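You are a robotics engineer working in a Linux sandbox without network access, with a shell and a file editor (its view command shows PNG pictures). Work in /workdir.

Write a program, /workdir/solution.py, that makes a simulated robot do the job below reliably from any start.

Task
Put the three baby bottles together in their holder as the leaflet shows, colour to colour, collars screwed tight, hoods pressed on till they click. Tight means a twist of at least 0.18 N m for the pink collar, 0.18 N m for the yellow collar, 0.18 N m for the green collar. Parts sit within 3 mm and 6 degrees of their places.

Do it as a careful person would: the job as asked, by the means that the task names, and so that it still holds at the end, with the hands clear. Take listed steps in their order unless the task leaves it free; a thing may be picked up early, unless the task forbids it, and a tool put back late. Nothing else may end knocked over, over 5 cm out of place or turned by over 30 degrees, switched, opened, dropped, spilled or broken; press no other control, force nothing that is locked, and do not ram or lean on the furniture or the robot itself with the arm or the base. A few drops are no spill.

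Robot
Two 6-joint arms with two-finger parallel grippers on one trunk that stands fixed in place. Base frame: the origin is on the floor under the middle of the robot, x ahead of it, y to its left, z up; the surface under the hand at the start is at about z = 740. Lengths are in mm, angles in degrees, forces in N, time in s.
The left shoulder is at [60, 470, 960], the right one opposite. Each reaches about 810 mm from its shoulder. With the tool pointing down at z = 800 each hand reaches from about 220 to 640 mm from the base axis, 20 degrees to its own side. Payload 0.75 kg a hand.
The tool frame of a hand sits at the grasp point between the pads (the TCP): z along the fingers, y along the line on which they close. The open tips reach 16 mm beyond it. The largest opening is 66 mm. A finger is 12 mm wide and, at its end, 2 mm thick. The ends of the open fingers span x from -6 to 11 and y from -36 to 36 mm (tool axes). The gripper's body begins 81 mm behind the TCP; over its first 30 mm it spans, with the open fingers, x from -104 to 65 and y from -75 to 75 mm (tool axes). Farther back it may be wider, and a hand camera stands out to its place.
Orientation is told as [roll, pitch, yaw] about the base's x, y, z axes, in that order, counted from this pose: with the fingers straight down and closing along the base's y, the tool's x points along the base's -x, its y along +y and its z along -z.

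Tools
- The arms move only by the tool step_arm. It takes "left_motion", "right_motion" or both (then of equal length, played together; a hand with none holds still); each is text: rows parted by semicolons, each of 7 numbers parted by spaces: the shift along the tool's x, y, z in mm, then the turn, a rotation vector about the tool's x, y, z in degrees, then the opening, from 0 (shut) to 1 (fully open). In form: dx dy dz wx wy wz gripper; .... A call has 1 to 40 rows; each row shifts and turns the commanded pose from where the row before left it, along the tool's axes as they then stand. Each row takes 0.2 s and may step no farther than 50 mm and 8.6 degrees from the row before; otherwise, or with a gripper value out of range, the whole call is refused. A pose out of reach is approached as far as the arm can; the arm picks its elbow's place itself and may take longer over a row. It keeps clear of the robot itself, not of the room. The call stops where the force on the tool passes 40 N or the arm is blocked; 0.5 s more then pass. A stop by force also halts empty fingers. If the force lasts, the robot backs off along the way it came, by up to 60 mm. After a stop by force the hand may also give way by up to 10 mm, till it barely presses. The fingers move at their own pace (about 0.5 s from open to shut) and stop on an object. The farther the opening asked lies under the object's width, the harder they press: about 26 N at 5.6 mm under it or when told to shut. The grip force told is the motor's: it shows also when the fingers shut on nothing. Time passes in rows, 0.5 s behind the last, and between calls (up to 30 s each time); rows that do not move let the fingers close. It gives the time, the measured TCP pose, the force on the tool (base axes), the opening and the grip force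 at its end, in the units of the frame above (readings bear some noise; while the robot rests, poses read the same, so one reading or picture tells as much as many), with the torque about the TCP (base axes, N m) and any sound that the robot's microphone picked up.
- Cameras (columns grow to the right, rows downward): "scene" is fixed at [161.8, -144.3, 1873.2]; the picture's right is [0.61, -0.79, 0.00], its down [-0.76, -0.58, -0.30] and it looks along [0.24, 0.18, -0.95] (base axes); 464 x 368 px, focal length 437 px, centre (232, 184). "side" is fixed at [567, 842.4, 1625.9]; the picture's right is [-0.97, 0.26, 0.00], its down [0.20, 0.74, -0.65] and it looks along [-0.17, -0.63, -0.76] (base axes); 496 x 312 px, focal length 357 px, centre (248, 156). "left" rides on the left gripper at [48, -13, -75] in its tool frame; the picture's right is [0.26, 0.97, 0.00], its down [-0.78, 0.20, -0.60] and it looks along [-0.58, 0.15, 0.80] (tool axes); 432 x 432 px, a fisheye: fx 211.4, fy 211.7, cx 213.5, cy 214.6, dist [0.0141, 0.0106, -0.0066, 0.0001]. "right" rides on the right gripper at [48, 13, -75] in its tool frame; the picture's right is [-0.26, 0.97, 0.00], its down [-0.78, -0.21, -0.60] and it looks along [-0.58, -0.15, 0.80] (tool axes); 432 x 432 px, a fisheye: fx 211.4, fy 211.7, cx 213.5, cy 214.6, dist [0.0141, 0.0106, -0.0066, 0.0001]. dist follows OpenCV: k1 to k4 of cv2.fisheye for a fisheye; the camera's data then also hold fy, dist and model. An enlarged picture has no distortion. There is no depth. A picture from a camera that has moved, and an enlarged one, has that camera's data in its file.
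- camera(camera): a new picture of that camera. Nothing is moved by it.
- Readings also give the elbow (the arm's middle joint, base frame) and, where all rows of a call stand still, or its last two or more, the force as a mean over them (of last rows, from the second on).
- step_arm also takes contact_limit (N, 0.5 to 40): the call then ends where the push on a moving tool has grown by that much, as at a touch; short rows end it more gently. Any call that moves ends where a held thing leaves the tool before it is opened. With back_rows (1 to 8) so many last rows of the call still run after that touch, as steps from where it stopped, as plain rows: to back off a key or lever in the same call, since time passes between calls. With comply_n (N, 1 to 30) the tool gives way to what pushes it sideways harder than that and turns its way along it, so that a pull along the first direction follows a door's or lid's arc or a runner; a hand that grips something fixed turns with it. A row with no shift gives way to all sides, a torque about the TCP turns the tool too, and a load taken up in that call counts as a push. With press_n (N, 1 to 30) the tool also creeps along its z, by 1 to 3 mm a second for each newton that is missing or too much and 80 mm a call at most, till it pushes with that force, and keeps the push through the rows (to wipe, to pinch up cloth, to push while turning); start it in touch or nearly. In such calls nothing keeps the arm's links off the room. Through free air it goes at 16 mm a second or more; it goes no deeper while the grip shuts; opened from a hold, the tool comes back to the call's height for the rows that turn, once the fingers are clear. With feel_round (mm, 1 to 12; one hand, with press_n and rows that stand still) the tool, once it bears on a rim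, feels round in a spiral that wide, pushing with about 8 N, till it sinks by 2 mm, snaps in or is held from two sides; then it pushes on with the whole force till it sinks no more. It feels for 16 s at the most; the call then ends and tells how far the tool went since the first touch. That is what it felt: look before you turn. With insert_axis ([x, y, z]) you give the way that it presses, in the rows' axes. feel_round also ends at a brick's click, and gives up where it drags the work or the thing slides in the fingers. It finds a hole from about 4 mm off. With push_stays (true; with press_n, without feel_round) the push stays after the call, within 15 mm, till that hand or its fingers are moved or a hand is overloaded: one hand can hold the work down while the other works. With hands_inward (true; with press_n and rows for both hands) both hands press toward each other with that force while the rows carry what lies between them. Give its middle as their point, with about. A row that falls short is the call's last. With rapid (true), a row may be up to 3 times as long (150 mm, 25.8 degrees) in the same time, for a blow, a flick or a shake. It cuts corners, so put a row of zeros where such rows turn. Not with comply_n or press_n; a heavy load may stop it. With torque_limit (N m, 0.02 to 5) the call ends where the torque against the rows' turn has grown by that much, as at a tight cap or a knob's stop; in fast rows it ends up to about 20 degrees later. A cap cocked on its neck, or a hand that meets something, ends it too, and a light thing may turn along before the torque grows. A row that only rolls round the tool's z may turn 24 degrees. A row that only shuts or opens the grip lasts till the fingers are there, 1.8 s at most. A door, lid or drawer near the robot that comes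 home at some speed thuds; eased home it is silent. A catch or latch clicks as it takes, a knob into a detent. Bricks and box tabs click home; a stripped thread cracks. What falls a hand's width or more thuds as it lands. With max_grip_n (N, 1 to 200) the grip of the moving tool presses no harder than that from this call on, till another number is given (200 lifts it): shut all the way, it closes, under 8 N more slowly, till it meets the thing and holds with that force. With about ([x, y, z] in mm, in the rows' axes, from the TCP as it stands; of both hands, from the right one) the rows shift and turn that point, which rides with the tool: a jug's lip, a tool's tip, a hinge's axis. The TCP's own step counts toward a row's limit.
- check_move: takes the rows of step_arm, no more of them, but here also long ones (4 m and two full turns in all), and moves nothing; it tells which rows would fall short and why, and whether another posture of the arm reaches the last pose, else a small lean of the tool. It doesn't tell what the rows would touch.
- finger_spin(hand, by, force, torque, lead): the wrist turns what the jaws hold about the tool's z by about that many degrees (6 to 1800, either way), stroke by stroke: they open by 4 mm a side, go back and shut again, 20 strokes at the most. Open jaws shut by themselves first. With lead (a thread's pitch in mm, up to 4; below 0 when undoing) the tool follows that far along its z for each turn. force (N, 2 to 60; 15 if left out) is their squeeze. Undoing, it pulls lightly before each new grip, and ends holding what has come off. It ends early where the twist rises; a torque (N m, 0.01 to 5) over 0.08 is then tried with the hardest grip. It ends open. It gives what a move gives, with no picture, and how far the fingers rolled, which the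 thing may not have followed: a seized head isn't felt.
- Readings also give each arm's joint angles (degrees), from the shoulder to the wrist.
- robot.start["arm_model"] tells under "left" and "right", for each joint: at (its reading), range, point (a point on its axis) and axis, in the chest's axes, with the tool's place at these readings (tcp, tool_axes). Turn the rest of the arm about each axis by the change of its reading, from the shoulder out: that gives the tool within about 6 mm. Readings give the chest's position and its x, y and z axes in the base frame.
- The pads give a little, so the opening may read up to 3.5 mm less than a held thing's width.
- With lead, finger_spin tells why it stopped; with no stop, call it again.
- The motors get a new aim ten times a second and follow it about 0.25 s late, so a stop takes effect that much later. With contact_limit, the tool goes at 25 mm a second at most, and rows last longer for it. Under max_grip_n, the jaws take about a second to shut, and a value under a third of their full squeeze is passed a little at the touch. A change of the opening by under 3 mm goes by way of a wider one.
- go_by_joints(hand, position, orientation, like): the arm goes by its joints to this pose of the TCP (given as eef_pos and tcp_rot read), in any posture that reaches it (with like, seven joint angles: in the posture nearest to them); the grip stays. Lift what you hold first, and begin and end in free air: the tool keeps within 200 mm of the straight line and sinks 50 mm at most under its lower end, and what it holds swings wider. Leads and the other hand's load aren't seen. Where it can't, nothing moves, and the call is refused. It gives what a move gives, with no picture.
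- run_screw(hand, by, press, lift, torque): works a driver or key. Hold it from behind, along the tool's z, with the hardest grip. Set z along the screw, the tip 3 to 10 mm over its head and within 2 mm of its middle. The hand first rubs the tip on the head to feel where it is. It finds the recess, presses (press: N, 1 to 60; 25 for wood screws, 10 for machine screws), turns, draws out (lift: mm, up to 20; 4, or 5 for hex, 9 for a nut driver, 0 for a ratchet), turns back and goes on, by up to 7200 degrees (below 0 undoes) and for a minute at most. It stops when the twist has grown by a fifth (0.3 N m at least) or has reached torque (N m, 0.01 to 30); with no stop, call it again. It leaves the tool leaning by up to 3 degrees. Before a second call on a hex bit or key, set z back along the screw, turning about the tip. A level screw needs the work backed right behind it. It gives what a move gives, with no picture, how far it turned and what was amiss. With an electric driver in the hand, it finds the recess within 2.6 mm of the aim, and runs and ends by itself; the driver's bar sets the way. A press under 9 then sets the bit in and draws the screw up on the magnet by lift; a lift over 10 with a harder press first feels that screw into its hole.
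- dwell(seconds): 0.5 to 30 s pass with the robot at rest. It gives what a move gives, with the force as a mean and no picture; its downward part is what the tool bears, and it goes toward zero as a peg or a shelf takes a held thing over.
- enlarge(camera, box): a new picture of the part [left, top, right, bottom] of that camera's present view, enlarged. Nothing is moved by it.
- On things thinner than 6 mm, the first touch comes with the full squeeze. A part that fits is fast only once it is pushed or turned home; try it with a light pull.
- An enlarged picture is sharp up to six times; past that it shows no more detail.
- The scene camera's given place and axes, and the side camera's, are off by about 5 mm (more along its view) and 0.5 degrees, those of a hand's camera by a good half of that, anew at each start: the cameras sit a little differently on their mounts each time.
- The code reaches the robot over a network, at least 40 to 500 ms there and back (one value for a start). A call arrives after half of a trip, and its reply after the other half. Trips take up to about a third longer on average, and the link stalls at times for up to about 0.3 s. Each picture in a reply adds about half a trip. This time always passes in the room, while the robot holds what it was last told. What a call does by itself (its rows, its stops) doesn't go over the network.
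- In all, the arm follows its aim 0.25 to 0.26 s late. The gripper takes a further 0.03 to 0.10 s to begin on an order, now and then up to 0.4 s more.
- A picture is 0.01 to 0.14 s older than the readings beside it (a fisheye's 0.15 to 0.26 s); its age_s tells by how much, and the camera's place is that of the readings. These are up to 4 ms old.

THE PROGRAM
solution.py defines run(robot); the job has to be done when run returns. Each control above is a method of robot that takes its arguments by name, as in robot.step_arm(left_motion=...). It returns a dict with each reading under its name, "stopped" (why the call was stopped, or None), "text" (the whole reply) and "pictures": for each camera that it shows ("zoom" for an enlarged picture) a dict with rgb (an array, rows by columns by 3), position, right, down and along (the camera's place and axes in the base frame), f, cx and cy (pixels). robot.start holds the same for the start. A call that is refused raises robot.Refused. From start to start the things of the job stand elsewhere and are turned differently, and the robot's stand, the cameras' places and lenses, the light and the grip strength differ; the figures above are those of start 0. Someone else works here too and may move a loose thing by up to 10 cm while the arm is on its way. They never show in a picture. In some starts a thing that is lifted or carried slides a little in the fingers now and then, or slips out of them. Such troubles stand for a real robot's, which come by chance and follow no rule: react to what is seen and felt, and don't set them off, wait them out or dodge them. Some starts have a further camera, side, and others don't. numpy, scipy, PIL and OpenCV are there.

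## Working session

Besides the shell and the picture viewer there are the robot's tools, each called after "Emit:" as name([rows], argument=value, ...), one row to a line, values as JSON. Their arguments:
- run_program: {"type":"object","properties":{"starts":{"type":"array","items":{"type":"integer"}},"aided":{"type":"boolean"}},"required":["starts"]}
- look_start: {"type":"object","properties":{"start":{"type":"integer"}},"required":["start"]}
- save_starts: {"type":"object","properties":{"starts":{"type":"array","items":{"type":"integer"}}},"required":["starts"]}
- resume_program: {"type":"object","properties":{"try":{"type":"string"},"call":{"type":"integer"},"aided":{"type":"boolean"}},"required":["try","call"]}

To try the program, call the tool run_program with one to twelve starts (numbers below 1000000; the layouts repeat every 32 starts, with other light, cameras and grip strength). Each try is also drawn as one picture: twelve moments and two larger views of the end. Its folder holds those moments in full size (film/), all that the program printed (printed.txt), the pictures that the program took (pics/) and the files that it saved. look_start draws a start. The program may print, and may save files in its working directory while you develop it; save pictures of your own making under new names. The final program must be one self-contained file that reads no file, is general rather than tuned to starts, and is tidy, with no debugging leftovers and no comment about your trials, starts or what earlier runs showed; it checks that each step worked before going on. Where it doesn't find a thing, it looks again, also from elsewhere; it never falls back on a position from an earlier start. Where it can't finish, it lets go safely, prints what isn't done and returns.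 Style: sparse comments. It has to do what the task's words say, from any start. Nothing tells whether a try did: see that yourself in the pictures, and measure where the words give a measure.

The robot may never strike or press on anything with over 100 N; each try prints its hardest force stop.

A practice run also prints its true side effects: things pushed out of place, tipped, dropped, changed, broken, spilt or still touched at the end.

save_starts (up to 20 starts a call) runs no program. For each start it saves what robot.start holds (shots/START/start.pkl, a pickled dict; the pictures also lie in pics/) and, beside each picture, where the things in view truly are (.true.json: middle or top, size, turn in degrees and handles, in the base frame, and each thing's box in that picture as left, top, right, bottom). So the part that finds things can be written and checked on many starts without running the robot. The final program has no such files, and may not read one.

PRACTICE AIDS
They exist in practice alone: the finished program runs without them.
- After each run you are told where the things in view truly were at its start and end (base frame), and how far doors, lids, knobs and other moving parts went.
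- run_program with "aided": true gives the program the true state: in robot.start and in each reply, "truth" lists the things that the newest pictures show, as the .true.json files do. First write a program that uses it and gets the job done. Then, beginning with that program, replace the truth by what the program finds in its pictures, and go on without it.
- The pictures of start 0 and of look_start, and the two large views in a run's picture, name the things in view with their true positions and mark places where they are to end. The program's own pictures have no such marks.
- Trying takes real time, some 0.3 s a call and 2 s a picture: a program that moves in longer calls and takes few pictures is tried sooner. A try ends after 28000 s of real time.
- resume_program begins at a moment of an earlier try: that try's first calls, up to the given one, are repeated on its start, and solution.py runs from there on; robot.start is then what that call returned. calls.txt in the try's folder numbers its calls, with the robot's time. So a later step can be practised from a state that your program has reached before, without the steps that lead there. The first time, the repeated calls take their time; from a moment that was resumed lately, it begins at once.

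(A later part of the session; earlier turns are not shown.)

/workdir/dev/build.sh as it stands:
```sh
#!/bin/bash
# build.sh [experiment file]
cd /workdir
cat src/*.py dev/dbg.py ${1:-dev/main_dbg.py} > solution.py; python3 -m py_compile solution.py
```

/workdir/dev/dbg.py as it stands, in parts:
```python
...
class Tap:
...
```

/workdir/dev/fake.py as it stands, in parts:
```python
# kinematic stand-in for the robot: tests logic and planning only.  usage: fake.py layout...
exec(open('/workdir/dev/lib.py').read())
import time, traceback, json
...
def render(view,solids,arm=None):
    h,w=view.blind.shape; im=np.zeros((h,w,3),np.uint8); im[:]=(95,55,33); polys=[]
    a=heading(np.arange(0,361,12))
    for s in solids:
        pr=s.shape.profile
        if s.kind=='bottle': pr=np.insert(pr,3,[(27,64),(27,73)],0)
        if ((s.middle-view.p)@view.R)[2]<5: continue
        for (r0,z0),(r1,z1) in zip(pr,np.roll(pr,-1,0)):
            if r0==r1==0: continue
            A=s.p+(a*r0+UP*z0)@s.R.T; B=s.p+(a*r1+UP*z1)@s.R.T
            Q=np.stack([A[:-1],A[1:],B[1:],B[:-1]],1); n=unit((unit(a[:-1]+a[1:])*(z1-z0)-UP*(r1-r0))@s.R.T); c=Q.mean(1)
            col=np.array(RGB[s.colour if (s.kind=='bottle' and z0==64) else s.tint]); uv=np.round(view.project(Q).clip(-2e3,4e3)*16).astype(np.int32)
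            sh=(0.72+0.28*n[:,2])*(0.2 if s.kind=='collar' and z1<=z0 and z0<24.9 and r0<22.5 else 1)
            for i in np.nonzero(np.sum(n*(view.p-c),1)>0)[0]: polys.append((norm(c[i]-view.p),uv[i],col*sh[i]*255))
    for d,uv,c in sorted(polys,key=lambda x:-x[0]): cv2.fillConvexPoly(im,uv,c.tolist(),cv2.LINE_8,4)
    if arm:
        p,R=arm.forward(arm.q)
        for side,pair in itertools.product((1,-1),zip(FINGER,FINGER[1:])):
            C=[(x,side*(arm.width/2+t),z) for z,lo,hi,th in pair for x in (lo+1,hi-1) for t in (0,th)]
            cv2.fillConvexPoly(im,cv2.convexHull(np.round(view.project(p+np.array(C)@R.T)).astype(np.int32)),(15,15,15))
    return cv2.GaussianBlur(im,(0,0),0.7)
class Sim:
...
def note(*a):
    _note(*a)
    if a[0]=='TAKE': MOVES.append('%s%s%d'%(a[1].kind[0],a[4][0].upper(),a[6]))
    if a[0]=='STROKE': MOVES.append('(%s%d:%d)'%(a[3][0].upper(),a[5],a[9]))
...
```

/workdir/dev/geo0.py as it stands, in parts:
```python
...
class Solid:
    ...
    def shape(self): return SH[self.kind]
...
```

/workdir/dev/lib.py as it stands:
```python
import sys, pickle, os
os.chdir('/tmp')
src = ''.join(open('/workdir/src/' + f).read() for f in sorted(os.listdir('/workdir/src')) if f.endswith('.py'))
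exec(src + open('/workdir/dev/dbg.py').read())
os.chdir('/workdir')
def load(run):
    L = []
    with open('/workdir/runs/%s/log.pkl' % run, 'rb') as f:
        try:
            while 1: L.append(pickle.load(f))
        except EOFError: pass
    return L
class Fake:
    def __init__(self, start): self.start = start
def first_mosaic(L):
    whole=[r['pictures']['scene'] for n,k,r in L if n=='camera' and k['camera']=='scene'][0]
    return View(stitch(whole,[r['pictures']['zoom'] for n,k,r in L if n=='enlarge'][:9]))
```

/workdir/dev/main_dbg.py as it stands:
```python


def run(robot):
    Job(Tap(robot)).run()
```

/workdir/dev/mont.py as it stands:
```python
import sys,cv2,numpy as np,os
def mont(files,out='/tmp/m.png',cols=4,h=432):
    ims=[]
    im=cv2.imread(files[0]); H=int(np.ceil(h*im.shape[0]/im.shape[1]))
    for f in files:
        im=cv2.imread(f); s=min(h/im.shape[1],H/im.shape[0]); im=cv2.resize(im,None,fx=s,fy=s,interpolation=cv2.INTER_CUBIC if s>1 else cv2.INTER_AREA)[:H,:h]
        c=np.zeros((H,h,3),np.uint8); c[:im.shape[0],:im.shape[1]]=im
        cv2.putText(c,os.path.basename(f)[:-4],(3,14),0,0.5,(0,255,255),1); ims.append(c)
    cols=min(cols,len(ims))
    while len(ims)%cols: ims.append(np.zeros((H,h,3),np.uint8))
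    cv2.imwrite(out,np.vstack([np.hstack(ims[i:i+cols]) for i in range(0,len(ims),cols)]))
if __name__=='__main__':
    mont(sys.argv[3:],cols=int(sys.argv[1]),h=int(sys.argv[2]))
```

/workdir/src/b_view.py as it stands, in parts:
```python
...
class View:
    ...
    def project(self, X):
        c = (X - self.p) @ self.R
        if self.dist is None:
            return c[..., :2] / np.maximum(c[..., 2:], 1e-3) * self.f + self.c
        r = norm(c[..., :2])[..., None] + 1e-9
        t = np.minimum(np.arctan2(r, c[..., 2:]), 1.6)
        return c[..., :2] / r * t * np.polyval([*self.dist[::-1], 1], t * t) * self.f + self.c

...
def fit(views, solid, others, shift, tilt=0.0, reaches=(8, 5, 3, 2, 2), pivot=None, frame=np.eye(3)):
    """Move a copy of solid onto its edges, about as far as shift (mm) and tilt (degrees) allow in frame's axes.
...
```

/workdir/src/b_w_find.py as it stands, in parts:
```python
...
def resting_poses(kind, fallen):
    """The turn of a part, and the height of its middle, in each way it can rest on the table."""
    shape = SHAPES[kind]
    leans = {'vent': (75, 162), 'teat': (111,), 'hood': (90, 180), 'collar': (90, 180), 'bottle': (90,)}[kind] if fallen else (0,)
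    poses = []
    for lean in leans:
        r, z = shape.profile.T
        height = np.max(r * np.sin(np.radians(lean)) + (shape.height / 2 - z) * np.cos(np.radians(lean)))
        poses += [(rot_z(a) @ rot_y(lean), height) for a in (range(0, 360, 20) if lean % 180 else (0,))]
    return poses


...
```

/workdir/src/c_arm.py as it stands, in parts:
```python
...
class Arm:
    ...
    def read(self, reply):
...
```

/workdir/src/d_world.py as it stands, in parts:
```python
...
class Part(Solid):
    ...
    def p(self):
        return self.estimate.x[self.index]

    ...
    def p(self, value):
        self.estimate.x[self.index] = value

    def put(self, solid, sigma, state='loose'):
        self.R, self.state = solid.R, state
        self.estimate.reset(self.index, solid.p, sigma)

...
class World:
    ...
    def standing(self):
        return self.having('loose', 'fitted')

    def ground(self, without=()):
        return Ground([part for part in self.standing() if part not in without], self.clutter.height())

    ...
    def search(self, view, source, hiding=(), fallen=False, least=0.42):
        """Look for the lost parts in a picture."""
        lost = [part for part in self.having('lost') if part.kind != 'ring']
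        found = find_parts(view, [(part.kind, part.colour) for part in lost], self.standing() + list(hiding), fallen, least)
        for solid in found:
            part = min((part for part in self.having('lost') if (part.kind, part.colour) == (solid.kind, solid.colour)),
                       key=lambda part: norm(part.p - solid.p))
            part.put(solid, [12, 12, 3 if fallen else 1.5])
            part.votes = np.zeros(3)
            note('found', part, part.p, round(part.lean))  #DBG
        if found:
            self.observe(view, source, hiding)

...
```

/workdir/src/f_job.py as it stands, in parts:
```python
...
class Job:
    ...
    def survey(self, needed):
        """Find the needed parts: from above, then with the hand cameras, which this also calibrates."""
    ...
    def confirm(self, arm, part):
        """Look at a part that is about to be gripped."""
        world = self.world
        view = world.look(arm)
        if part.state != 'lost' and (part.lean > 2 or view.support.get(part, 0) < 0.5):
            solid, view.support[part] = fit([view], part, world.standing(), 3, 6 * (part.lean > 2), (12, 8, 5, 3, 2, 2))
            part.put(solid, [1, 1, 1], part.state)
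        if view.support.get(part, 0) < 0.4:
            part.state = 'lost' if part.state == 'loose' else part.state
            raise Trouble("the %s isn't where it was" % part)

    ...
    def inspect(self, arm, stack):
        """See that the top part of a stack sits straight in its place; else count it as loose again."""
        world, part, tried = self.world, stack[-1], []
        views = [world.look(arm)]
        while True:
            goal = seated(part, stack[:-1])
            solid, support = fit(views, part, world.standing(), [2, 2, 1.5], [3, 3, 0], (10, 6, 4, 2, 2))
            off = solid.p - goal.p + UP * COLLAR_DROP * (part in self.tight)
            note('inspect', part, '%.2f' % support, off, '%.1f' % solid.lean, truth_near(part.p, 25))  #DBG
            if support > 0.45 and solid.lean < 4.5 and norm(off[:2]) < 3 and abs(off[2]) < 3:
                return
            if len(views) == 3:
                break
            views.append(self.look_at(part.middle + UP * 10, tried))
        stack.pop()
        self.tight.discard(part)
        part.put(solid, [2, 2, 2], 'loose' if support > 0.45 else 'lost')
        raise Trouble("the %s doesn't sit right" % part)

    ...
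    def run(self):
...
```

```bash
cd /workdir; tail -22 /tmp/trace.txt | cut -c1-220
```

```text
[0] seen 0.34 True  v:83  b:81  b:79
[0] TAKE bottle [436.9 636.6 733.8] 0 left tilt 0 way 24 cost 0.0
[0] seen 0.27 True  b:79  b:97  b:92  v:87  v:78
[0] settled 0 [0. 0. 0.] 0.0
[0] seen 0.26 True  b:82  b:100  b:93  v:94  v:79
[0] settled 0 [ 0.1  0.1 -0.2] 0.0
[0] grip 37.5 [-0.1  0.   0.2] 
[0] PUT bottle [517.7 387.3 752. ] tilt 0 way 348 cost 0.0
[0] held 0.80 0.82 [-0.   0.5 -0.6] [ 0.2  0.3 -0. ] [ 0.1  0.  -0.2] [-0.  0.  0.]
[0] seen 0.26 True pr:77 yr:78 gr:77  b:94  v:92  v:84 ph:100
[0] settled 0 [ 0. -0.  0.] 0.0
[0] held 0.81 0.82 [ 0.1 -0.  -0.3] [-0.  0.  0.] [ 0.1 -0.  -0.1] [-0.  0.  0.]
[0] seen 0.25 True pr:79 yr:78 gr:77  b:94  v:92  v:86 ph:100
[0] settled 0 [-0.1  0.1  0.5] 0.0
[0] down [ 0. -0. -0.] [0. 0. 5.] 
[0] seen 0.25 True pr:100 yr:78 gr:76  b:49  b:94  v:100  v:86 ph:100
[0] inspect bottle 0.32 [-2.1 -1.7 -2.8] 1.1 
[0] seen 0.23 True pr:95 yr:76 gr:73  b:77  b:82  b:100  v:76 yc:58 gc:59 ph:100
[0] inspect bottle 0.64 [ 0.3 -0.  -6.6] 0.4 
[0] seen 0.26 True pr:78 yr:89 gr:72  b:77  b:94  b:80  v:86  v:100 yc:64 gc:55 gh:100
[0] inspect bottle 0.71 [ 0.6 -0.5 -6.2] 0.4 
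[0] TROUBLE the bottle doesn't sit right
```

View /tmp/last.png

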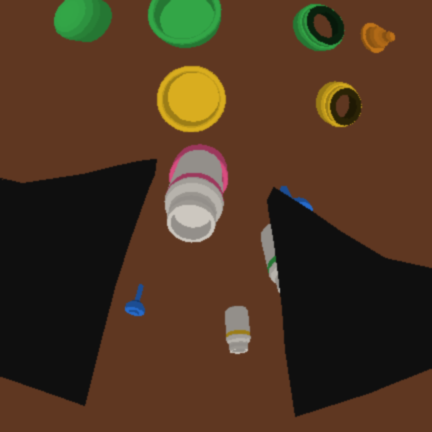

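```bash
cd /workdir; grep found /tmp/trace.txt | head -20 | cut -c1-80; cat > /tmp/a.py <<'E'
exec(open('/workdir/dev/fake.py').read().split("if __name__")[0])
MOVES=[]
sim=Sim(3); job=sim.job=Job(sim); job.survey(job.world.parts); w=job.world
print([(p.kind[0],round(p.p[2],1)) for p in w.parts]); print([(t.kind[0],t.p[2]) for t in sim.T])
for a in w.arms: print(w.estimate.x[a.index])
E
python3 /tmp/a.py | sed 's/np.float64//g'
```

```text
[0] found yellow hood [403.3   4.4 740. ] 0
[0] found pink hood [496.9  93.1 740. ] 0
[0] found green hood [627.3 185.6 740. ] 0
[0] found vent [669.9 645.  740. ] 0
[0] found vent [406.6 424.1 740. ] 0
[0] found vent [340.5 630.3 740. ] 0
[0] found bottle [438.2 636.2 740. ] 0
[0] found bottle [405.7 506.  740. ] 0
[0] found bottle [464.9 756.5 740. ] 0
[0] found teat [ 491.2 -138.9  740. ] 0
[0] found teat [476.7 -23.7 740. ] 0
[0] found teat [299.1 208.3 740. ] 0
[0] found yellow collar [347.1 304.  764.8] 180
[0] found pink collar [583.8 -51.  764.8] 180
[0] found green collar [377.5 217.9 764.8] 180
[('r', (729.6)), ('r', (730.1)), ('r', (730.4)), ('b', (734.7)), ('b', (733.7)), ('b', (736.6)), ('v', (733.8)), ('v', (732.5)), ('v', (733.4)), ('t', (734.6)), ('t', (734.8)), ('t', (735.4)), ('c', (749.1)), ('c', (749.9)), ('c', (750.2)), ('h', (733.1)), ('h', (733.7)), ('h', (732.4))]
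[('r', (740.0)), ('r', (740.0)), ('r', (740.0)), ('b', (740.0)), ('v', (740.0)), ('t', (740.0)), ('b', (740.0)), ('v', (740.0)), ('t', (740.0)), ('b', (740.0)), ('v', (740.0)), ('t', (740.0)), ('c', (740.0)), ('h', (740.0)), ('c', (740.0)), ('h', (740.0)), ('c', (740.0)), ('h', (740.0))]
[-0.2 -1.1  1.6 -0.3 -0.9 -0.1 -0.2  0.3  0.   4.5 -0.1 -2.4  0.4  0.6  0.1 -0.1  2.2  0.1 -0.2 -0. ]
[ 0.1  0.4  0.4  0.3 -0.5 -0.2 -0.1  0.1  0.   0.3  3.1 -2.6 -0.  -0.1  0.   0.5  1.6  0.1 -0.   0.2]
```

```bash
cd /workdir; python3 - <<'E'
f='/workdir/src/b_w_find.py'; s=open(f).read()
s=s.replace("""    leans = {'vent': (75, 162), 'teat': (111,), 'hood': (90, 180), 'collar': (90, 180), 'bottle': (90,)}[kind] if fallen else (0,)
    poses = []
    for lean in leans:
""","""    if not fallen:
        return [(np.eye(3), shape.height / 2)]
    poses = []
    for lean in {'vent': (75, 162), 'teat': (111,), 'hood': (90, 180), 'collar': (90, 180), 'bottle': (90,)}[kind]:
""")
open(f,'w').write(s)
f='/workdir/src/d_world.py'; s=open(f).read()
s=s.replace("[12, 12, 3 if fallen else 1.5]","[12, 12, 3 if fallen else 0.8]")
open(f,'w').write(s)
f='/workdir/src/f_job.py'; s=open(f).read()
s=s.replace("""        if part.state != 'lost' and (part.lean > 2 or view.support.get(part, 0) < 0.5):
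            solid, view.support[part] = fit([view], part, world.standing(), 3, 6 * (part.lean > 2), (12, 8, 5, 3, 2, 2))
            part.put(solid, [1, 1, 1], part.state)
        if view.support.get(part, 0) < 0.4:
""","""        solid, support = fit([view], part, world.standing(), 5, 6 * (part.lean > 2), (14, 10, 7, 5, 3, 2, 2))
        note('confirm %.2f %.2f' % (view.support.get(part, 0), support), solid.p - part.p, round(solid.lean))  #DBG
        if support > max(0.45, view.support.get(part, 0) + (0.1 if part.lean < 2 else -0.05)):
            part.put(solid, [1, 1, 1], 'fitted' if part.state == 'fitted' else 'loose')
        elif view.support.get(part, 0) < 0.4:
""")
open(f,'w').write(s)
f='/workdir/dev/fake.py'; s=open(f).read()
s=s.replace("""    for d,uv,c in sorted(""","""    for s in solids:
        if s.kind=='collar' and s.lean<5 and s.p[2]<745: polys.append((1e5,np.round(view.project(s.p+a*24).clip(-2e3,4e3)*16).astype(np.int32),np.array([12.,8,5])))
    for d,uv,c in sorted(""")
open(f,'w').write(s)
E
export OMP_NUM_THREADS=1 OPENBLAS_NUM_THREADS=1; python3 dev/surv.py 020_start{0..11} | cut -c1-130 & python3 dev/fake.py 3; wait
```

```text
Trying again: the yellow hood doesn't sit right.
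  File "/workdir/dev/fake.py", line 82, in go
    try: job.run()
         ~~~~~~~^^
  File "<string>", line 1602, in run
  File "<string>", line 1581, in step
  File "<string>", line 1429, in inspect
Trouble: the yellow hood doesn't sit right

3 18 [5, 5, 5] calls 259 pics 97 sim 735s cpu 32s {} bL0 bL0 bL0 vL0 vL0 vL18 tL0 tR0 tL0 tL24 cL0 (L0:290) (L0:246) (L0:90) cL0 (L0:290) (L0:246) (L0:90) cR30 cL0 (L0:290) (L0:246) (L0:90) hL6
020_start0 18 18 err 9.6 12.0 0.43 0.35 0.33 0.32 0.33 0.31 0.29 y[0.1 1.5 0. ] p[1.4 0.  0. ] g[0.  0.  5.7] 3.8s 2.1s
020_start1 18 18 err 4.7 5.9 0.41 0.36 0.35 0.35 0.38 0.34 0.30 y[0.1 3.4 0. ] g[0.  0.  0.4] p[0. 0. 0.] 3.4s 2.5s
020_start2 16 18 err 1.9 2.6 0.41 0.36 0.35 0.33 0.36 0.32 0.28 g[0.  0.  1.1] y[0.2 3.1 0. ] p[1.7 0.2 0. ] 4.6s 3.1s
020_start3 18 18 err 0.9 1.9 0.39 0.36 0.35 0.35 0.46 0.37 0.29 p[0.3 0.  0. ] g[0.  0.  0.9] y[0. 0. 0.] 3.6s 2.2s
020_start4 18 18 err 7.5 9.6 0.40 0.35 0.34 0.34 0.37 0.32 0.29 y[0. 1. 0.] p[1.5 0.  0. ] g[0.  0.  3.4] 3.7s 2.0s
020_start5 18 18 err 1.8 2.4 0.27 0.24 0.22 0.22 0.25 0.23 0.21 p[2.9 0.  0. ] g[0. 0. 2.] y[0.  1.1 0. ] 5.3s 2.2s
020_start6 18 18 err 8.1 9.6 0.42 0.36 0.34 0.34 0.36 0.33 0.29 p[3.1 0.  0. ] y[0. 1. 0.] g[0.  0.1 4.3] 3.6s 2.3s
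020_start7 18 18 err 1.5 2.1 0.39 0.34 0.33 0.33 0.35 0.31 0.29 p[2.9 0.  0. ] y[0.3 1.5 0. ] g[0.  0.6 3.5] 3.4s 2.1s
020_start8 18 18 err 5.6 6.3 0.41 0.36 0.35 0.34 0.38 0.33 0.30 y[0.  1.3 0. ] p[2.4 0.1 0. ] g[0.  0.1 2.3] 3.6s 2.1s
020_start9 18 18 err 5.7 7.8 0.39 0.35 0.34 0.34 0.36 0.32 0.29 p[4.9 0.  0. ] g[0.  0.  2.6] y[0.1 1.1 0. ] 3.8s 2.2s
020_start10 18 18 err 5.1 6.2 0.42 0.36 0.35 0.34 0.37 0.33 0.29 p[1. 0. 0.] g[0.  0.  2.3] y[0. 3. 0.] 4.1s 2.4s
020_start11 18 18 err 4.6 6.2 0.37 0.33 0.32 0.32 0.35 0.32 0.28 p[3.6 0.  0. ] g[0. 0. 3.] y[0.1 2.8 0. ] 3.7s 2.1s
```

```bash
cd /workdir; tail -18 /tmp/trace.txt | cut -c1-200
```

```text
[0] seen 0.5 True pr:86 yr:96 gr:73  b:92  b:88  b:88  v:73  v:80  v:67  t:78  t:77  t:71 pc:82 yc:89 gc:73 ph:90 yh:73 gh:100
[0] fingers left 0.81 [-1.8  4.5  4.2 -0.1  0.   0. ]
[0] seen 5.33 True gr:64  b:88  b:80  v:70  v:74  v:78
[0] seen 0.55 True pr:70 yr:84 gr:63  b:98  b:85  b:69  t:81  t:57 ph:80 yh:63 gh:100
[0] seen 0.42 True pr:70 yr:85 gr:65  b:95  b:89  b:71  t:85  t:91 pc:84 yh:58 gh:100
[0] seen 0.38 True pr:77 yr:78  b:92  t:74 pc:78 ph:91 yh:73 gh:91
[0] fingers right 0.73 [ 1.1 -0.9 -5.8 -0.  -0.   0. ]
[0] seen 5.34 True  t:87  t:83  t:64 yc:83 gc:79 ph:68 yh:63 gh:97
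[0] seen 0.52 True pr:81  t:86  t:86  t:63 yc:82 ph:61 yh:34 gh:96
[0] seen 0.43 True pr:89 yr:90 gr:71  b:93  b:85  v:68  v:57  t:76 pc:86 ph:88 yh:92 gh:100
[0] seen 0.5 True pr:86 yr:96 gr:74  b:92  b:87  b:88  v:75  v:77  v:67  t:78  t:78  t:67 pc:80 yc:87 gc:73 ph:90 yh:73 gh:100
yh:79 gh:100
[0] inspect yellow hood 0.91 [-2.9  0.6  0.4] 6.1 
[0] seen 0.12 True pr:78 yr:75 gr:75  b:84  b:92  b:81  t:83 pc:88 yc:100 gc:62 ph:100 yh:77 gh:93
[0] inspect yellow hood 0.84 [-2.3  0.6 -0. ] 5.3 
[0] seen 0.12 True pr:84 yr:78 gr:95  b:85  b:61  b:76  t:70  t:96 pc:77 yc:95 gc:67 ph:100 yh:77 gh:100
[0] inspect yellow hood 0.72 [-2.1  0.6 -4.9] 5.2 
[0] TROUBLE the yellow hood doesn't sit right
```

Emit:
run_program(starts=[3], aided=true)

```text
start 3: the program crashed; ended at 64 s after 27 calls; force stops 0; side effects: none; picture: runs/022_start3/film.png
truly, at the start (base frame, mm): bottle holder middle [520.0, 300.0, 759.0], turned -90.0 degrees; pink-banded feeding bottle middle [440.0, 640.0, 792.0], turned 46.0 degrees; vent tube middle [341.0, 634.0, 774.0], turned -70.0 degrees; teat middle [494.0, -146.0, 759.0], turned 48.0 degrees; yellow-banded feeding bottle middle [467.0, 762.0, 792.0], turned -67.0 degrees; vent tube middle [675.0, 649.0, 774.0], turned -110.0 degrees; teat middle [299.0, 206.0, 759.0], turned 64.0 degrees; green-banded feeding bottle middle [407.0, 508.0, 792.0], turned -76.0 degrees; vent tube middle [408.0, 425.0, 774.0], turned 153.0 degrees; teat middle [479.0, -29.0, 759.0], turned 120.0 degrees; pink collar middle [592.0, -60.0, 752.0], turned 99.0 degrees; pink hood middle [500.0, 89.0, 764.0], turned 1.0 degrees; yellow collar middle [350.0, 303.0, 752.0], turned -15.0 degrees; yellow hood middle [405.0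, -1.0, 764.0], turned -13.0 degrees; green collar middle [381.0, 215.0, 752.0], turned 51.0 degrees; green hood middle [632.0, 183.0, 764.0], turned 73.0 degrees
truly, at the end (base frame, mm): bottle holder middle [520.0, 300.0, 759.0], turned -90.0 degrees; pink-banded feeding bottle middle [440.0, 640.0, 792.0], turned 46.0 degrees; vent tube middle [341.0, 634.0, 774.0], turned -70.0 degrees; teat middle [494.0, -146.0, 759.0], turned 48.0 degrees; yellow-banded feeding bottle middle [467.0, 762.0, 792.0], turned -67.0 degrees; vent tube middle [675.0, 649.0, 774.0], turned -110.0 degrees; teat middle [299.0, 206.0, 759.0], turned 64.0 degrees; green-banded feeding bottle middle [407.0, 508.0, 792.0], turned -76.0 degrees; vent tube middle [408.0, 425.0, 774.0], turned 153.0 degrees; teat middle [479.0, -29.0, 759.0], turned 120.0 degrees; pink collar middle [592.0, -60.0, 752.0], turned 99.0 degrees; pink hood middle [500.0, 89.0, 764.0], turned 1.0 degrees; yellow collar middle [350.0, 303.0, 752.0], turned -15.0 degrees; yellow hood middle [405.0, -1.0, 764.0], turned -13.0 degrees; green collar middle [381.0, 215.0, 752.0], turned 51.0 degrees; green hood middle [632.0, 183.0, 764.0], turned 73.0 degrees
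Traceback (most recent call last):
  File "solution.py", line 1671, in run
    Job(Tap(robot)).run()
    ~~~~~~~~~~~~~~~~~~~^^
  File "solution.py", line 1600, in run
    if not self.step():
           ~~~~~~~~~^^
  File "solution.py", line 1573, in step
    part, stack, move = self.choose(kind)
                        ~~~~~~~~~~~^^^^^^
  File "solution.py", line 1549, in choose
    pairs, planner = self.pairs(kind), Planner(self.world)
                     ~~~~~~~~~~^^^^^^
  File "solution.py", line 1542, in pairs
    return self.tell_bottles_apart()
           ~~~~~~~~~~~~~~~~~~~~~~~^^
  File "solution.py", line 1287, in tell_bottles_apart
    self.look_at(bottle.p + bottle.axis * 80, tried[bottle])
    ~~~~~~~~~~~~^^^^^^^^^^^^^^^^^^^^^^^^^^^^^^^^^^^^^^^^^^^^
  File "solution.py", line 1241, in look_at
    R = tool(TILTS[:6, None], HEADINGS)
  File "solution.py", line 1068, in tool
    return rot_z(way) @ rot_y(-np.asarray(tilt, float)) @ DOWN
                        ~~~~~^^^^^^^^^^^^^^^^^^^^^^^^^^
  File "solution.py", line 51, in rot_y
    return turn(np.multiply.outer(a, [0.0, 1.0, 0.0]))
  File "solution.py", line 43, in turn
    return Rotation.from_rotvec(np.radians(v)).as_matrix()
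           ~~~~~~~~~~~~~~~~~~~~^^^^^^^^^^^^^^^
  File "scipy/spatial/transform/_rotation.pyx", line 1280, in scipy.spatial.transform._rotation.Rotation.from_rotvec
ValueError: Expected `rot_vec` to have shape (3,) or (N, 3), got (6, 1, 3)
```

```bash
cd /workdir; sed -i "s/off = solid.p - goal.p + UP/off = solid.middle - goal.middle + UP/; s/\[2, 2, 1.5\], \[3, 3, 0\], (10, 6, 4, 2, 2))/[2, 2, 1.5], 0.7 if part.kind == 'hood' else 3, (10, 6, 4, 2, 2))/" src/f_job.py; dev/build.sh
```

```text
(no output)
```

Emit:
run_program(starts=[3], aided=true)

```text
start 3: the program crashed; ended at 216 s after 128 calls; force stops 0; side effects: feed vent0 is still touched; picture: runs/023_start3/film.png
truly, at the start (base frame, mm): bottle holder middle [520.0, 300.0, 759.0], turned -90.0 degrees; pink-banded feeding bottle middle [440.0, 640.0, 792.0], turned 46.0 degrees; vent tube middle [341.0, 634.0, 774.0], turned -70.0 degrees; teat middle [494.0, -146.0, 759.0], turned 48.0 degrees; yellow-banded feeding bottle middle [467.0, 762.0, 792.0], turned -67.0 degrees; vent tube middle [675.0, 649.0, 774.0], turned -110.0 degrees; teat middle [299.0, 206.0, 759.0], turned 64.0 degrees; green-banded feeding bottle middle [407.0, 508.0, 792.0], turned -76.0 degrees; vent tube middle [408.0, 425.0, 774.0], turned 153.0 degrees; teat middle [479.0, -29.0, 759.0], turned 120.0 degrees; pink collar middle [592.0, -60.0, 752.0], turned 99.0 degrees; pink hood middle [500.0, 89.0, 764.0], turned 1.0 degrees; yellow collar middle [350.0, 303.0, 752.0], turned -15.0 degrees; yellow hood middle [405.0, -1.0, 764.0], turned -13.0 degrees; green collar middle [381.0, 215.0, 752.0], turned 51.0 degrees; green hood middle [632.0, 183.0, 764.0], turned 73.0 degrees
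truly, at the end (base frame, mm): bottle holder middle [520.0, 300.0, 759.0], turned -90.0 degrees; pink-banded feeding bottle middle [519.0, 388.0, 804.0], turned 8.0 degrees; vent tube middle [520.0, 301.0, 896.0], turned -106.0 degrees; teat middle [494.0, -146.0, 759.0], turned 48.0 degrees; yellow-banded feeding bottle middle [520.0, 301.0, 804.0], turned 114.0 degrees; vent tube middle [675.0, 649.0, 774.0], turned -110.0 degrees; teat middle [299.0, 206.0, 759.0], turned 64.0 degrees; green-banded feeding bottle middle [520.0, 213.0, 804.0], turned -29.0 degrees; vent tube middle [408.0, 425.0, 774.0], turned 153.0 degrees; teat middle [479.0, -29.0, 759.0], turned 120.0 degrees; pink collar middle [592.0, -60.0, 752.0], turned 99.0 degrees; pink hood middle [500.0, 89.0, 764.0], turned 1.0 degrees; yellow collar middle [350.0, 303.0, 752.0], turned -15.0 degrees; yellow hood middle [405.0, -1.0, 764.0], turned -13.0 degrees; green collar middle [381.0, 215.0, 752.0], turned 51.0 degrees; green hood middle [632.0, 183.0, 764.0], turned 73.0 degrees
Trying again: the bottle isn't where it was.
Traceback (most recent call last):
  File "solution.py", line 1673, in run
    Job(Tap(robot)).run()
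    ~~~~~~~~~~~~~~~~~~~^^
  File "solution.py", line 1602, in run
    if not self.step():
           ~~~~~~~~~^^
  File "solution.py", line 1579, in step
    self.put(move.arm, stack, move.spot)
    ~~~~~~~~^^^^^^^^^^^^^^^^^^^^^^^^^^^^
  File "solution.py", line 1371, in put
    raise Trouble("the %s isn't where it was" % stack[-1])
<run_path>.Trouble: the bottle isn't where it was
```

```bash
cd /workdir; cat > dev/tr.sh <<'E'
#!/bin/bash
# tr.sh run [pattern]: condensed trace
grep -E "${2:-TAKE|PUT|STROKE|grip|down|inspect|twist|pressed|TROUBLE|CHANGED|lost|>>|held}" /workdir/runs/$1/trace.txt | sed -E 's/ +/ /g; s/\[ /[/g; s/ \]/]/g' | cut -c1-${3:-170}
E
chmod +x dev/tr.sh; dev/tr.sh 023_start3 'TAKE|PUT|grip|down|inspect|settled|held|confirm|lost' | head -48; tail -3 runs/023_start3/trace.txt; python3 dev/mont.py 3 600 $(ls runs/023_start3/v*.jpg | tail -6)
```

```text
[29] TAKE bottle [467.5 762.6 739.2] 0 left tilt 24 way 12 cost 1.4
[31] confirm 0.82 0.82 [-0.4 -0.1 0.5] 0
[38] settled 6 [0.2 0.1 -0.1] 0.9
[39] confirm 0.81 0.82 [-0.3 -0.1 0.2] 0
[39] settled 0 [-0. 0.1 -0.2] 0.9
[40] grip 37.2 [1.5 0.2 -0.2] bot(469 762 740 y-66 t0)
[41] PUT bottle [519.6 300.7 752.] tilt 24 way 192 cost 5.0
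[44] held 0.72 0.73 [-2.4 -1.3 0.7] [-0.7 1. -0.] [-0. -0. 0.] [-0. 0. 0.]
[46] settled 0 [-0. -1.3 -0.] 0.2
[47] held 0.78 0.78 [0.2 0.4 -0.] [0.2 -0.1 0.] [0. 0. 0.] [0. -0. -0.]
[49] settled 2 [-0.5 0.3 0.] 0.4
[52] down [-0.4 0.7 -0.] [7.9 -1.4 11.8] 
[56] inspect bottle 0.74 [0.8 1.3 0.6] 0.5 hol(520 300 740 y-90 t0) bot(520 301 752 y114 t0)
[56] TAKE bottle [439.6 640.8 740.1] 0 left tilt 0 way 24 cost 0.0
[58] confirm 0.89 0.88 [-0.2 -0.1 0.4] 0
[59] settled 0 [-0.7 -0.2 -1.] 0.6
[60] confirm 0.88 0.88 [0. 0. -0.] 0
[60] settled 0 [-0.8 -0.2 -0.9] 0.7
[61] grip 37.2 [1.3 0.3 0.3] bot(441 640 740 y46 t0)
[62] PUT bottle [518.7 388.7 752.] tilt 0 way 348 cost 15.0
[64] held 0.83 0.78 [1.3 -0. -0.3] [0.1 -0.5 -0.] [-0.1 -0.5 -0.] [-0.3 0. -0.]
[67] settled 2 [0.5 -0.4 -1.] 0.3
[68] held 0.85 0.86 [0.9 -0. -0.1] [0. -0.6 -0.] [0. 0. 0.] [0. -0. 0.]
[74] settled 6 [0.8 -1.9 0.3] 0.2
[77] down [-1.8 1.4 0.2] [4.3 -0.7 9.7] 
[81] inspect bottle 0.68 [-1.7 3.2 1.2] 4.0 bot(519 388 752 y8 t0)
[83] lost bottle [405. 509.5 740.3]
[83] inspect bottle 0.85 [-0.3 0.1 -0.1] 0.4 bot(519 388 752 y8 t0)
[97] TAKE bottle [405.2 509.6 739.9] 0 left tilt 12 way 24 cost 7.3
[99] confirm 0.91 0.92 [-0.3 -0.2 0.4] 0
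[101] settled 1 [0.5 0.1 0.9] 0.5
[102] confirm 0.85 0.85 [-0.3 -0.2 0.3] 0
[102] settled 0 [0.4 0. 1.1] 0.5
[103] grip 37.2 [-2.4 -0.3 -1.3] bot(407 509 740 y-76 t0)
[104] PUT bottle [517.8 213.3 752.] tilt 12 way 72 cost 0.8
[106] held 0.79 0.79 [0.5 0.4 0.] [0.6 -0.5 0.] [0. -0. 0.1] [0. -0. 0.]
[106] lost yellow collar [347.8 303.6 740.5]
[107] settled 0 [-0.5 -1.2 0.7] 0.1
[108] held 0.74 0.74 [-0. -0. -0.] [-0. 0. 0.] [-0. 0. -0.] [-0. 0. 0.]
[111] settled 3 [0.2 0.3 -0.9] 0.2
[114] down [0.4 0. -0.1] [-0.8 0.4 4.9] 
[118] inspect bottle 0.72 [0.1 0.6 0.1] 0.4 bot(520 213 752 y-29 t0)
[118] TAKE vent [338.2 635.3 740.6] 0 left tilt -25 way 36 cost 2.6
[120] confirm 0.77 0.77 [-0. 0.1 -0.8] 0
[123] settled 2 [-0.1 0.5 1.2] 0.1
[124] confirm 0.78 0.77 [-0. 0.1 -0.6] 0
[124] settled 0 [-0. 0.6 1.2] 0.1
[125] grip 37.2 [0.1 -0.9 -0.8] tub(340 635 740 y-70 t0)
[128] found yellow collar [347.1 303.7 740. ] 0
[128] seen 0.22 True pr:83 gr:99  b:64  b:78  v:84  t:100  t:86 yc:86 gc:71 ph:98
[128] TROUBLE the bottle isn't where it was
```

View /tmp/m.png

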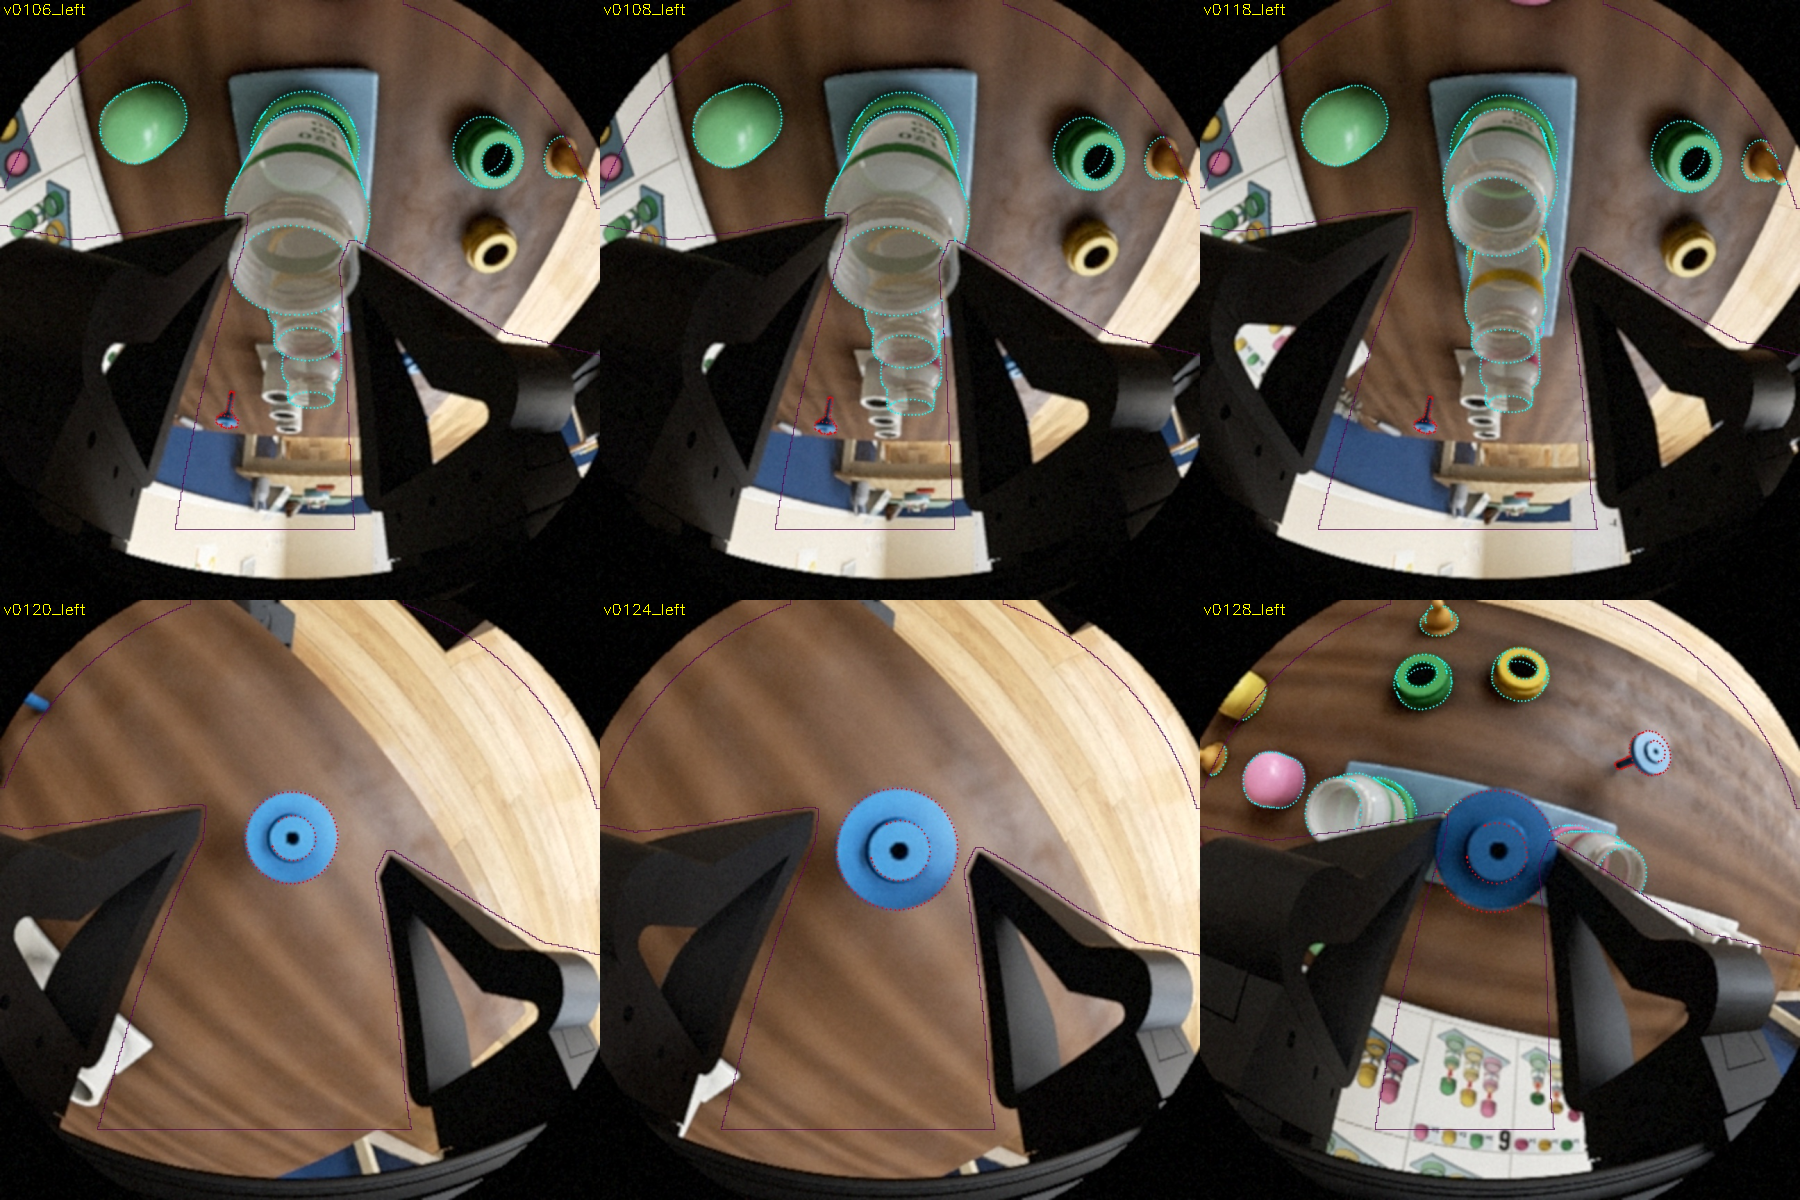

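```bash
cd /workdir; cat > dev/replay.py <<'E'
# exec this; replay(run, n) runs the present src on the log's first n calls and gives the Job
exec(open('/workdir/dev/lib.py').read())
class End(BaseException): pass
class Log:
    Refused=Exception
    def __init__(s,L,n): s.start=L[0][2]; s.L=L[1:n+1]
    def __getattr__(s,name):
        def call(**k):
            if not s.L or s.L[0][0]!=name: raise End
            Tap.n+=1; r=s.L.pop(0)[2]; Tap.truth=r.get('truth') or Tap.truth; return r
        return call
_sketch=sketch; sketch=lambda *a:None
def replay(run,n):
    Tap.n=0; job=Job(Log(load(run),n))
    try: job.run()
    except End: pass
    print('replayed to',Tap.n); return job
def ground_picture(w):
    g=w.ground(); return np.dstack([g.clutter-740,(g.clutter-740)*3,(g.tight-740)*3]).clip(0,255)[::-1,::-1].astype(np.uint8)
E
cat > /tmp/a.py <<'E'
exec(open('/workdir/dev/replay.py').read())
ims=[ground_picture(replay('023_start3',n).world) for n in (29,62,97,118)]
cv2.imwrite('/tmp/m.png',np.vstack([np.hstack(ims[:2]),np.hstack(ims[2:])]))
E
python3 /tmp/a.py; dev/tr.sh 023_start3 'seen|lost|found' | sed -n '38,50p'
```

```text
replayed to 29
replayed to 62
replayed to 97
replayed to 118
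[83] seen 0.23 True pr:92 yr:91 b:90 b:15 b:81 t:79 yc:85 gc:83 yh:95 gh:98
[83] lost bottle [405. 509.5 740.3]
[95] seen 0.5 True pr:95 yr:92 gr:76 b:75 b:75 v:79 v:74 v:72 t:75 t:70 t:67 pc:76 yc:83 gc:64 ph:100 yh:82 gh:97
[95] found bottle [405.2 509.6 740.] 0
[95] seen 0.5 True pr:95 yr:92 gr:75 b:76 b:90 b:76 v:79 v:74 v:72 t:75 t:70 t:67 pc:76 yc:82 gc:64 ph:100 yh:81 gh:97
[95] seen 0.5 True pr:95 yr:92 gr:75 b:77 b:90 b:76 v:79 v:74 v:72 t:74 t:70 t:67 pc:76 yc:82 gc:64 ph:100 yh:81 gh:97
[97] seen 0.23 True gr:97 b:86 v:76 v:84 v:74 yc:60 gc:66
[99] seen 0.23 True pr:98 yr:94 b:88 b:90 v:70 v:78 v:80
[102] seen 0.23 True pr:98 yr:93 b:92 b:84 v:65 v:78 v:81
[106] seen 0.23 True gr:75 b:41 b:54 v:63 t:61 yc:29 gc:69 gh:97
[106] lost yellow collar [347.8 303.6 740.5]
[108] seen 0.23 True gr:72 b:36 b:55 v:70 t:66 gc:71 gh:98
[118] seen 0.23 True yr:71 gr:78 b:45 b:78 b:53 v:66 t:63 gc:73 gh:98
```

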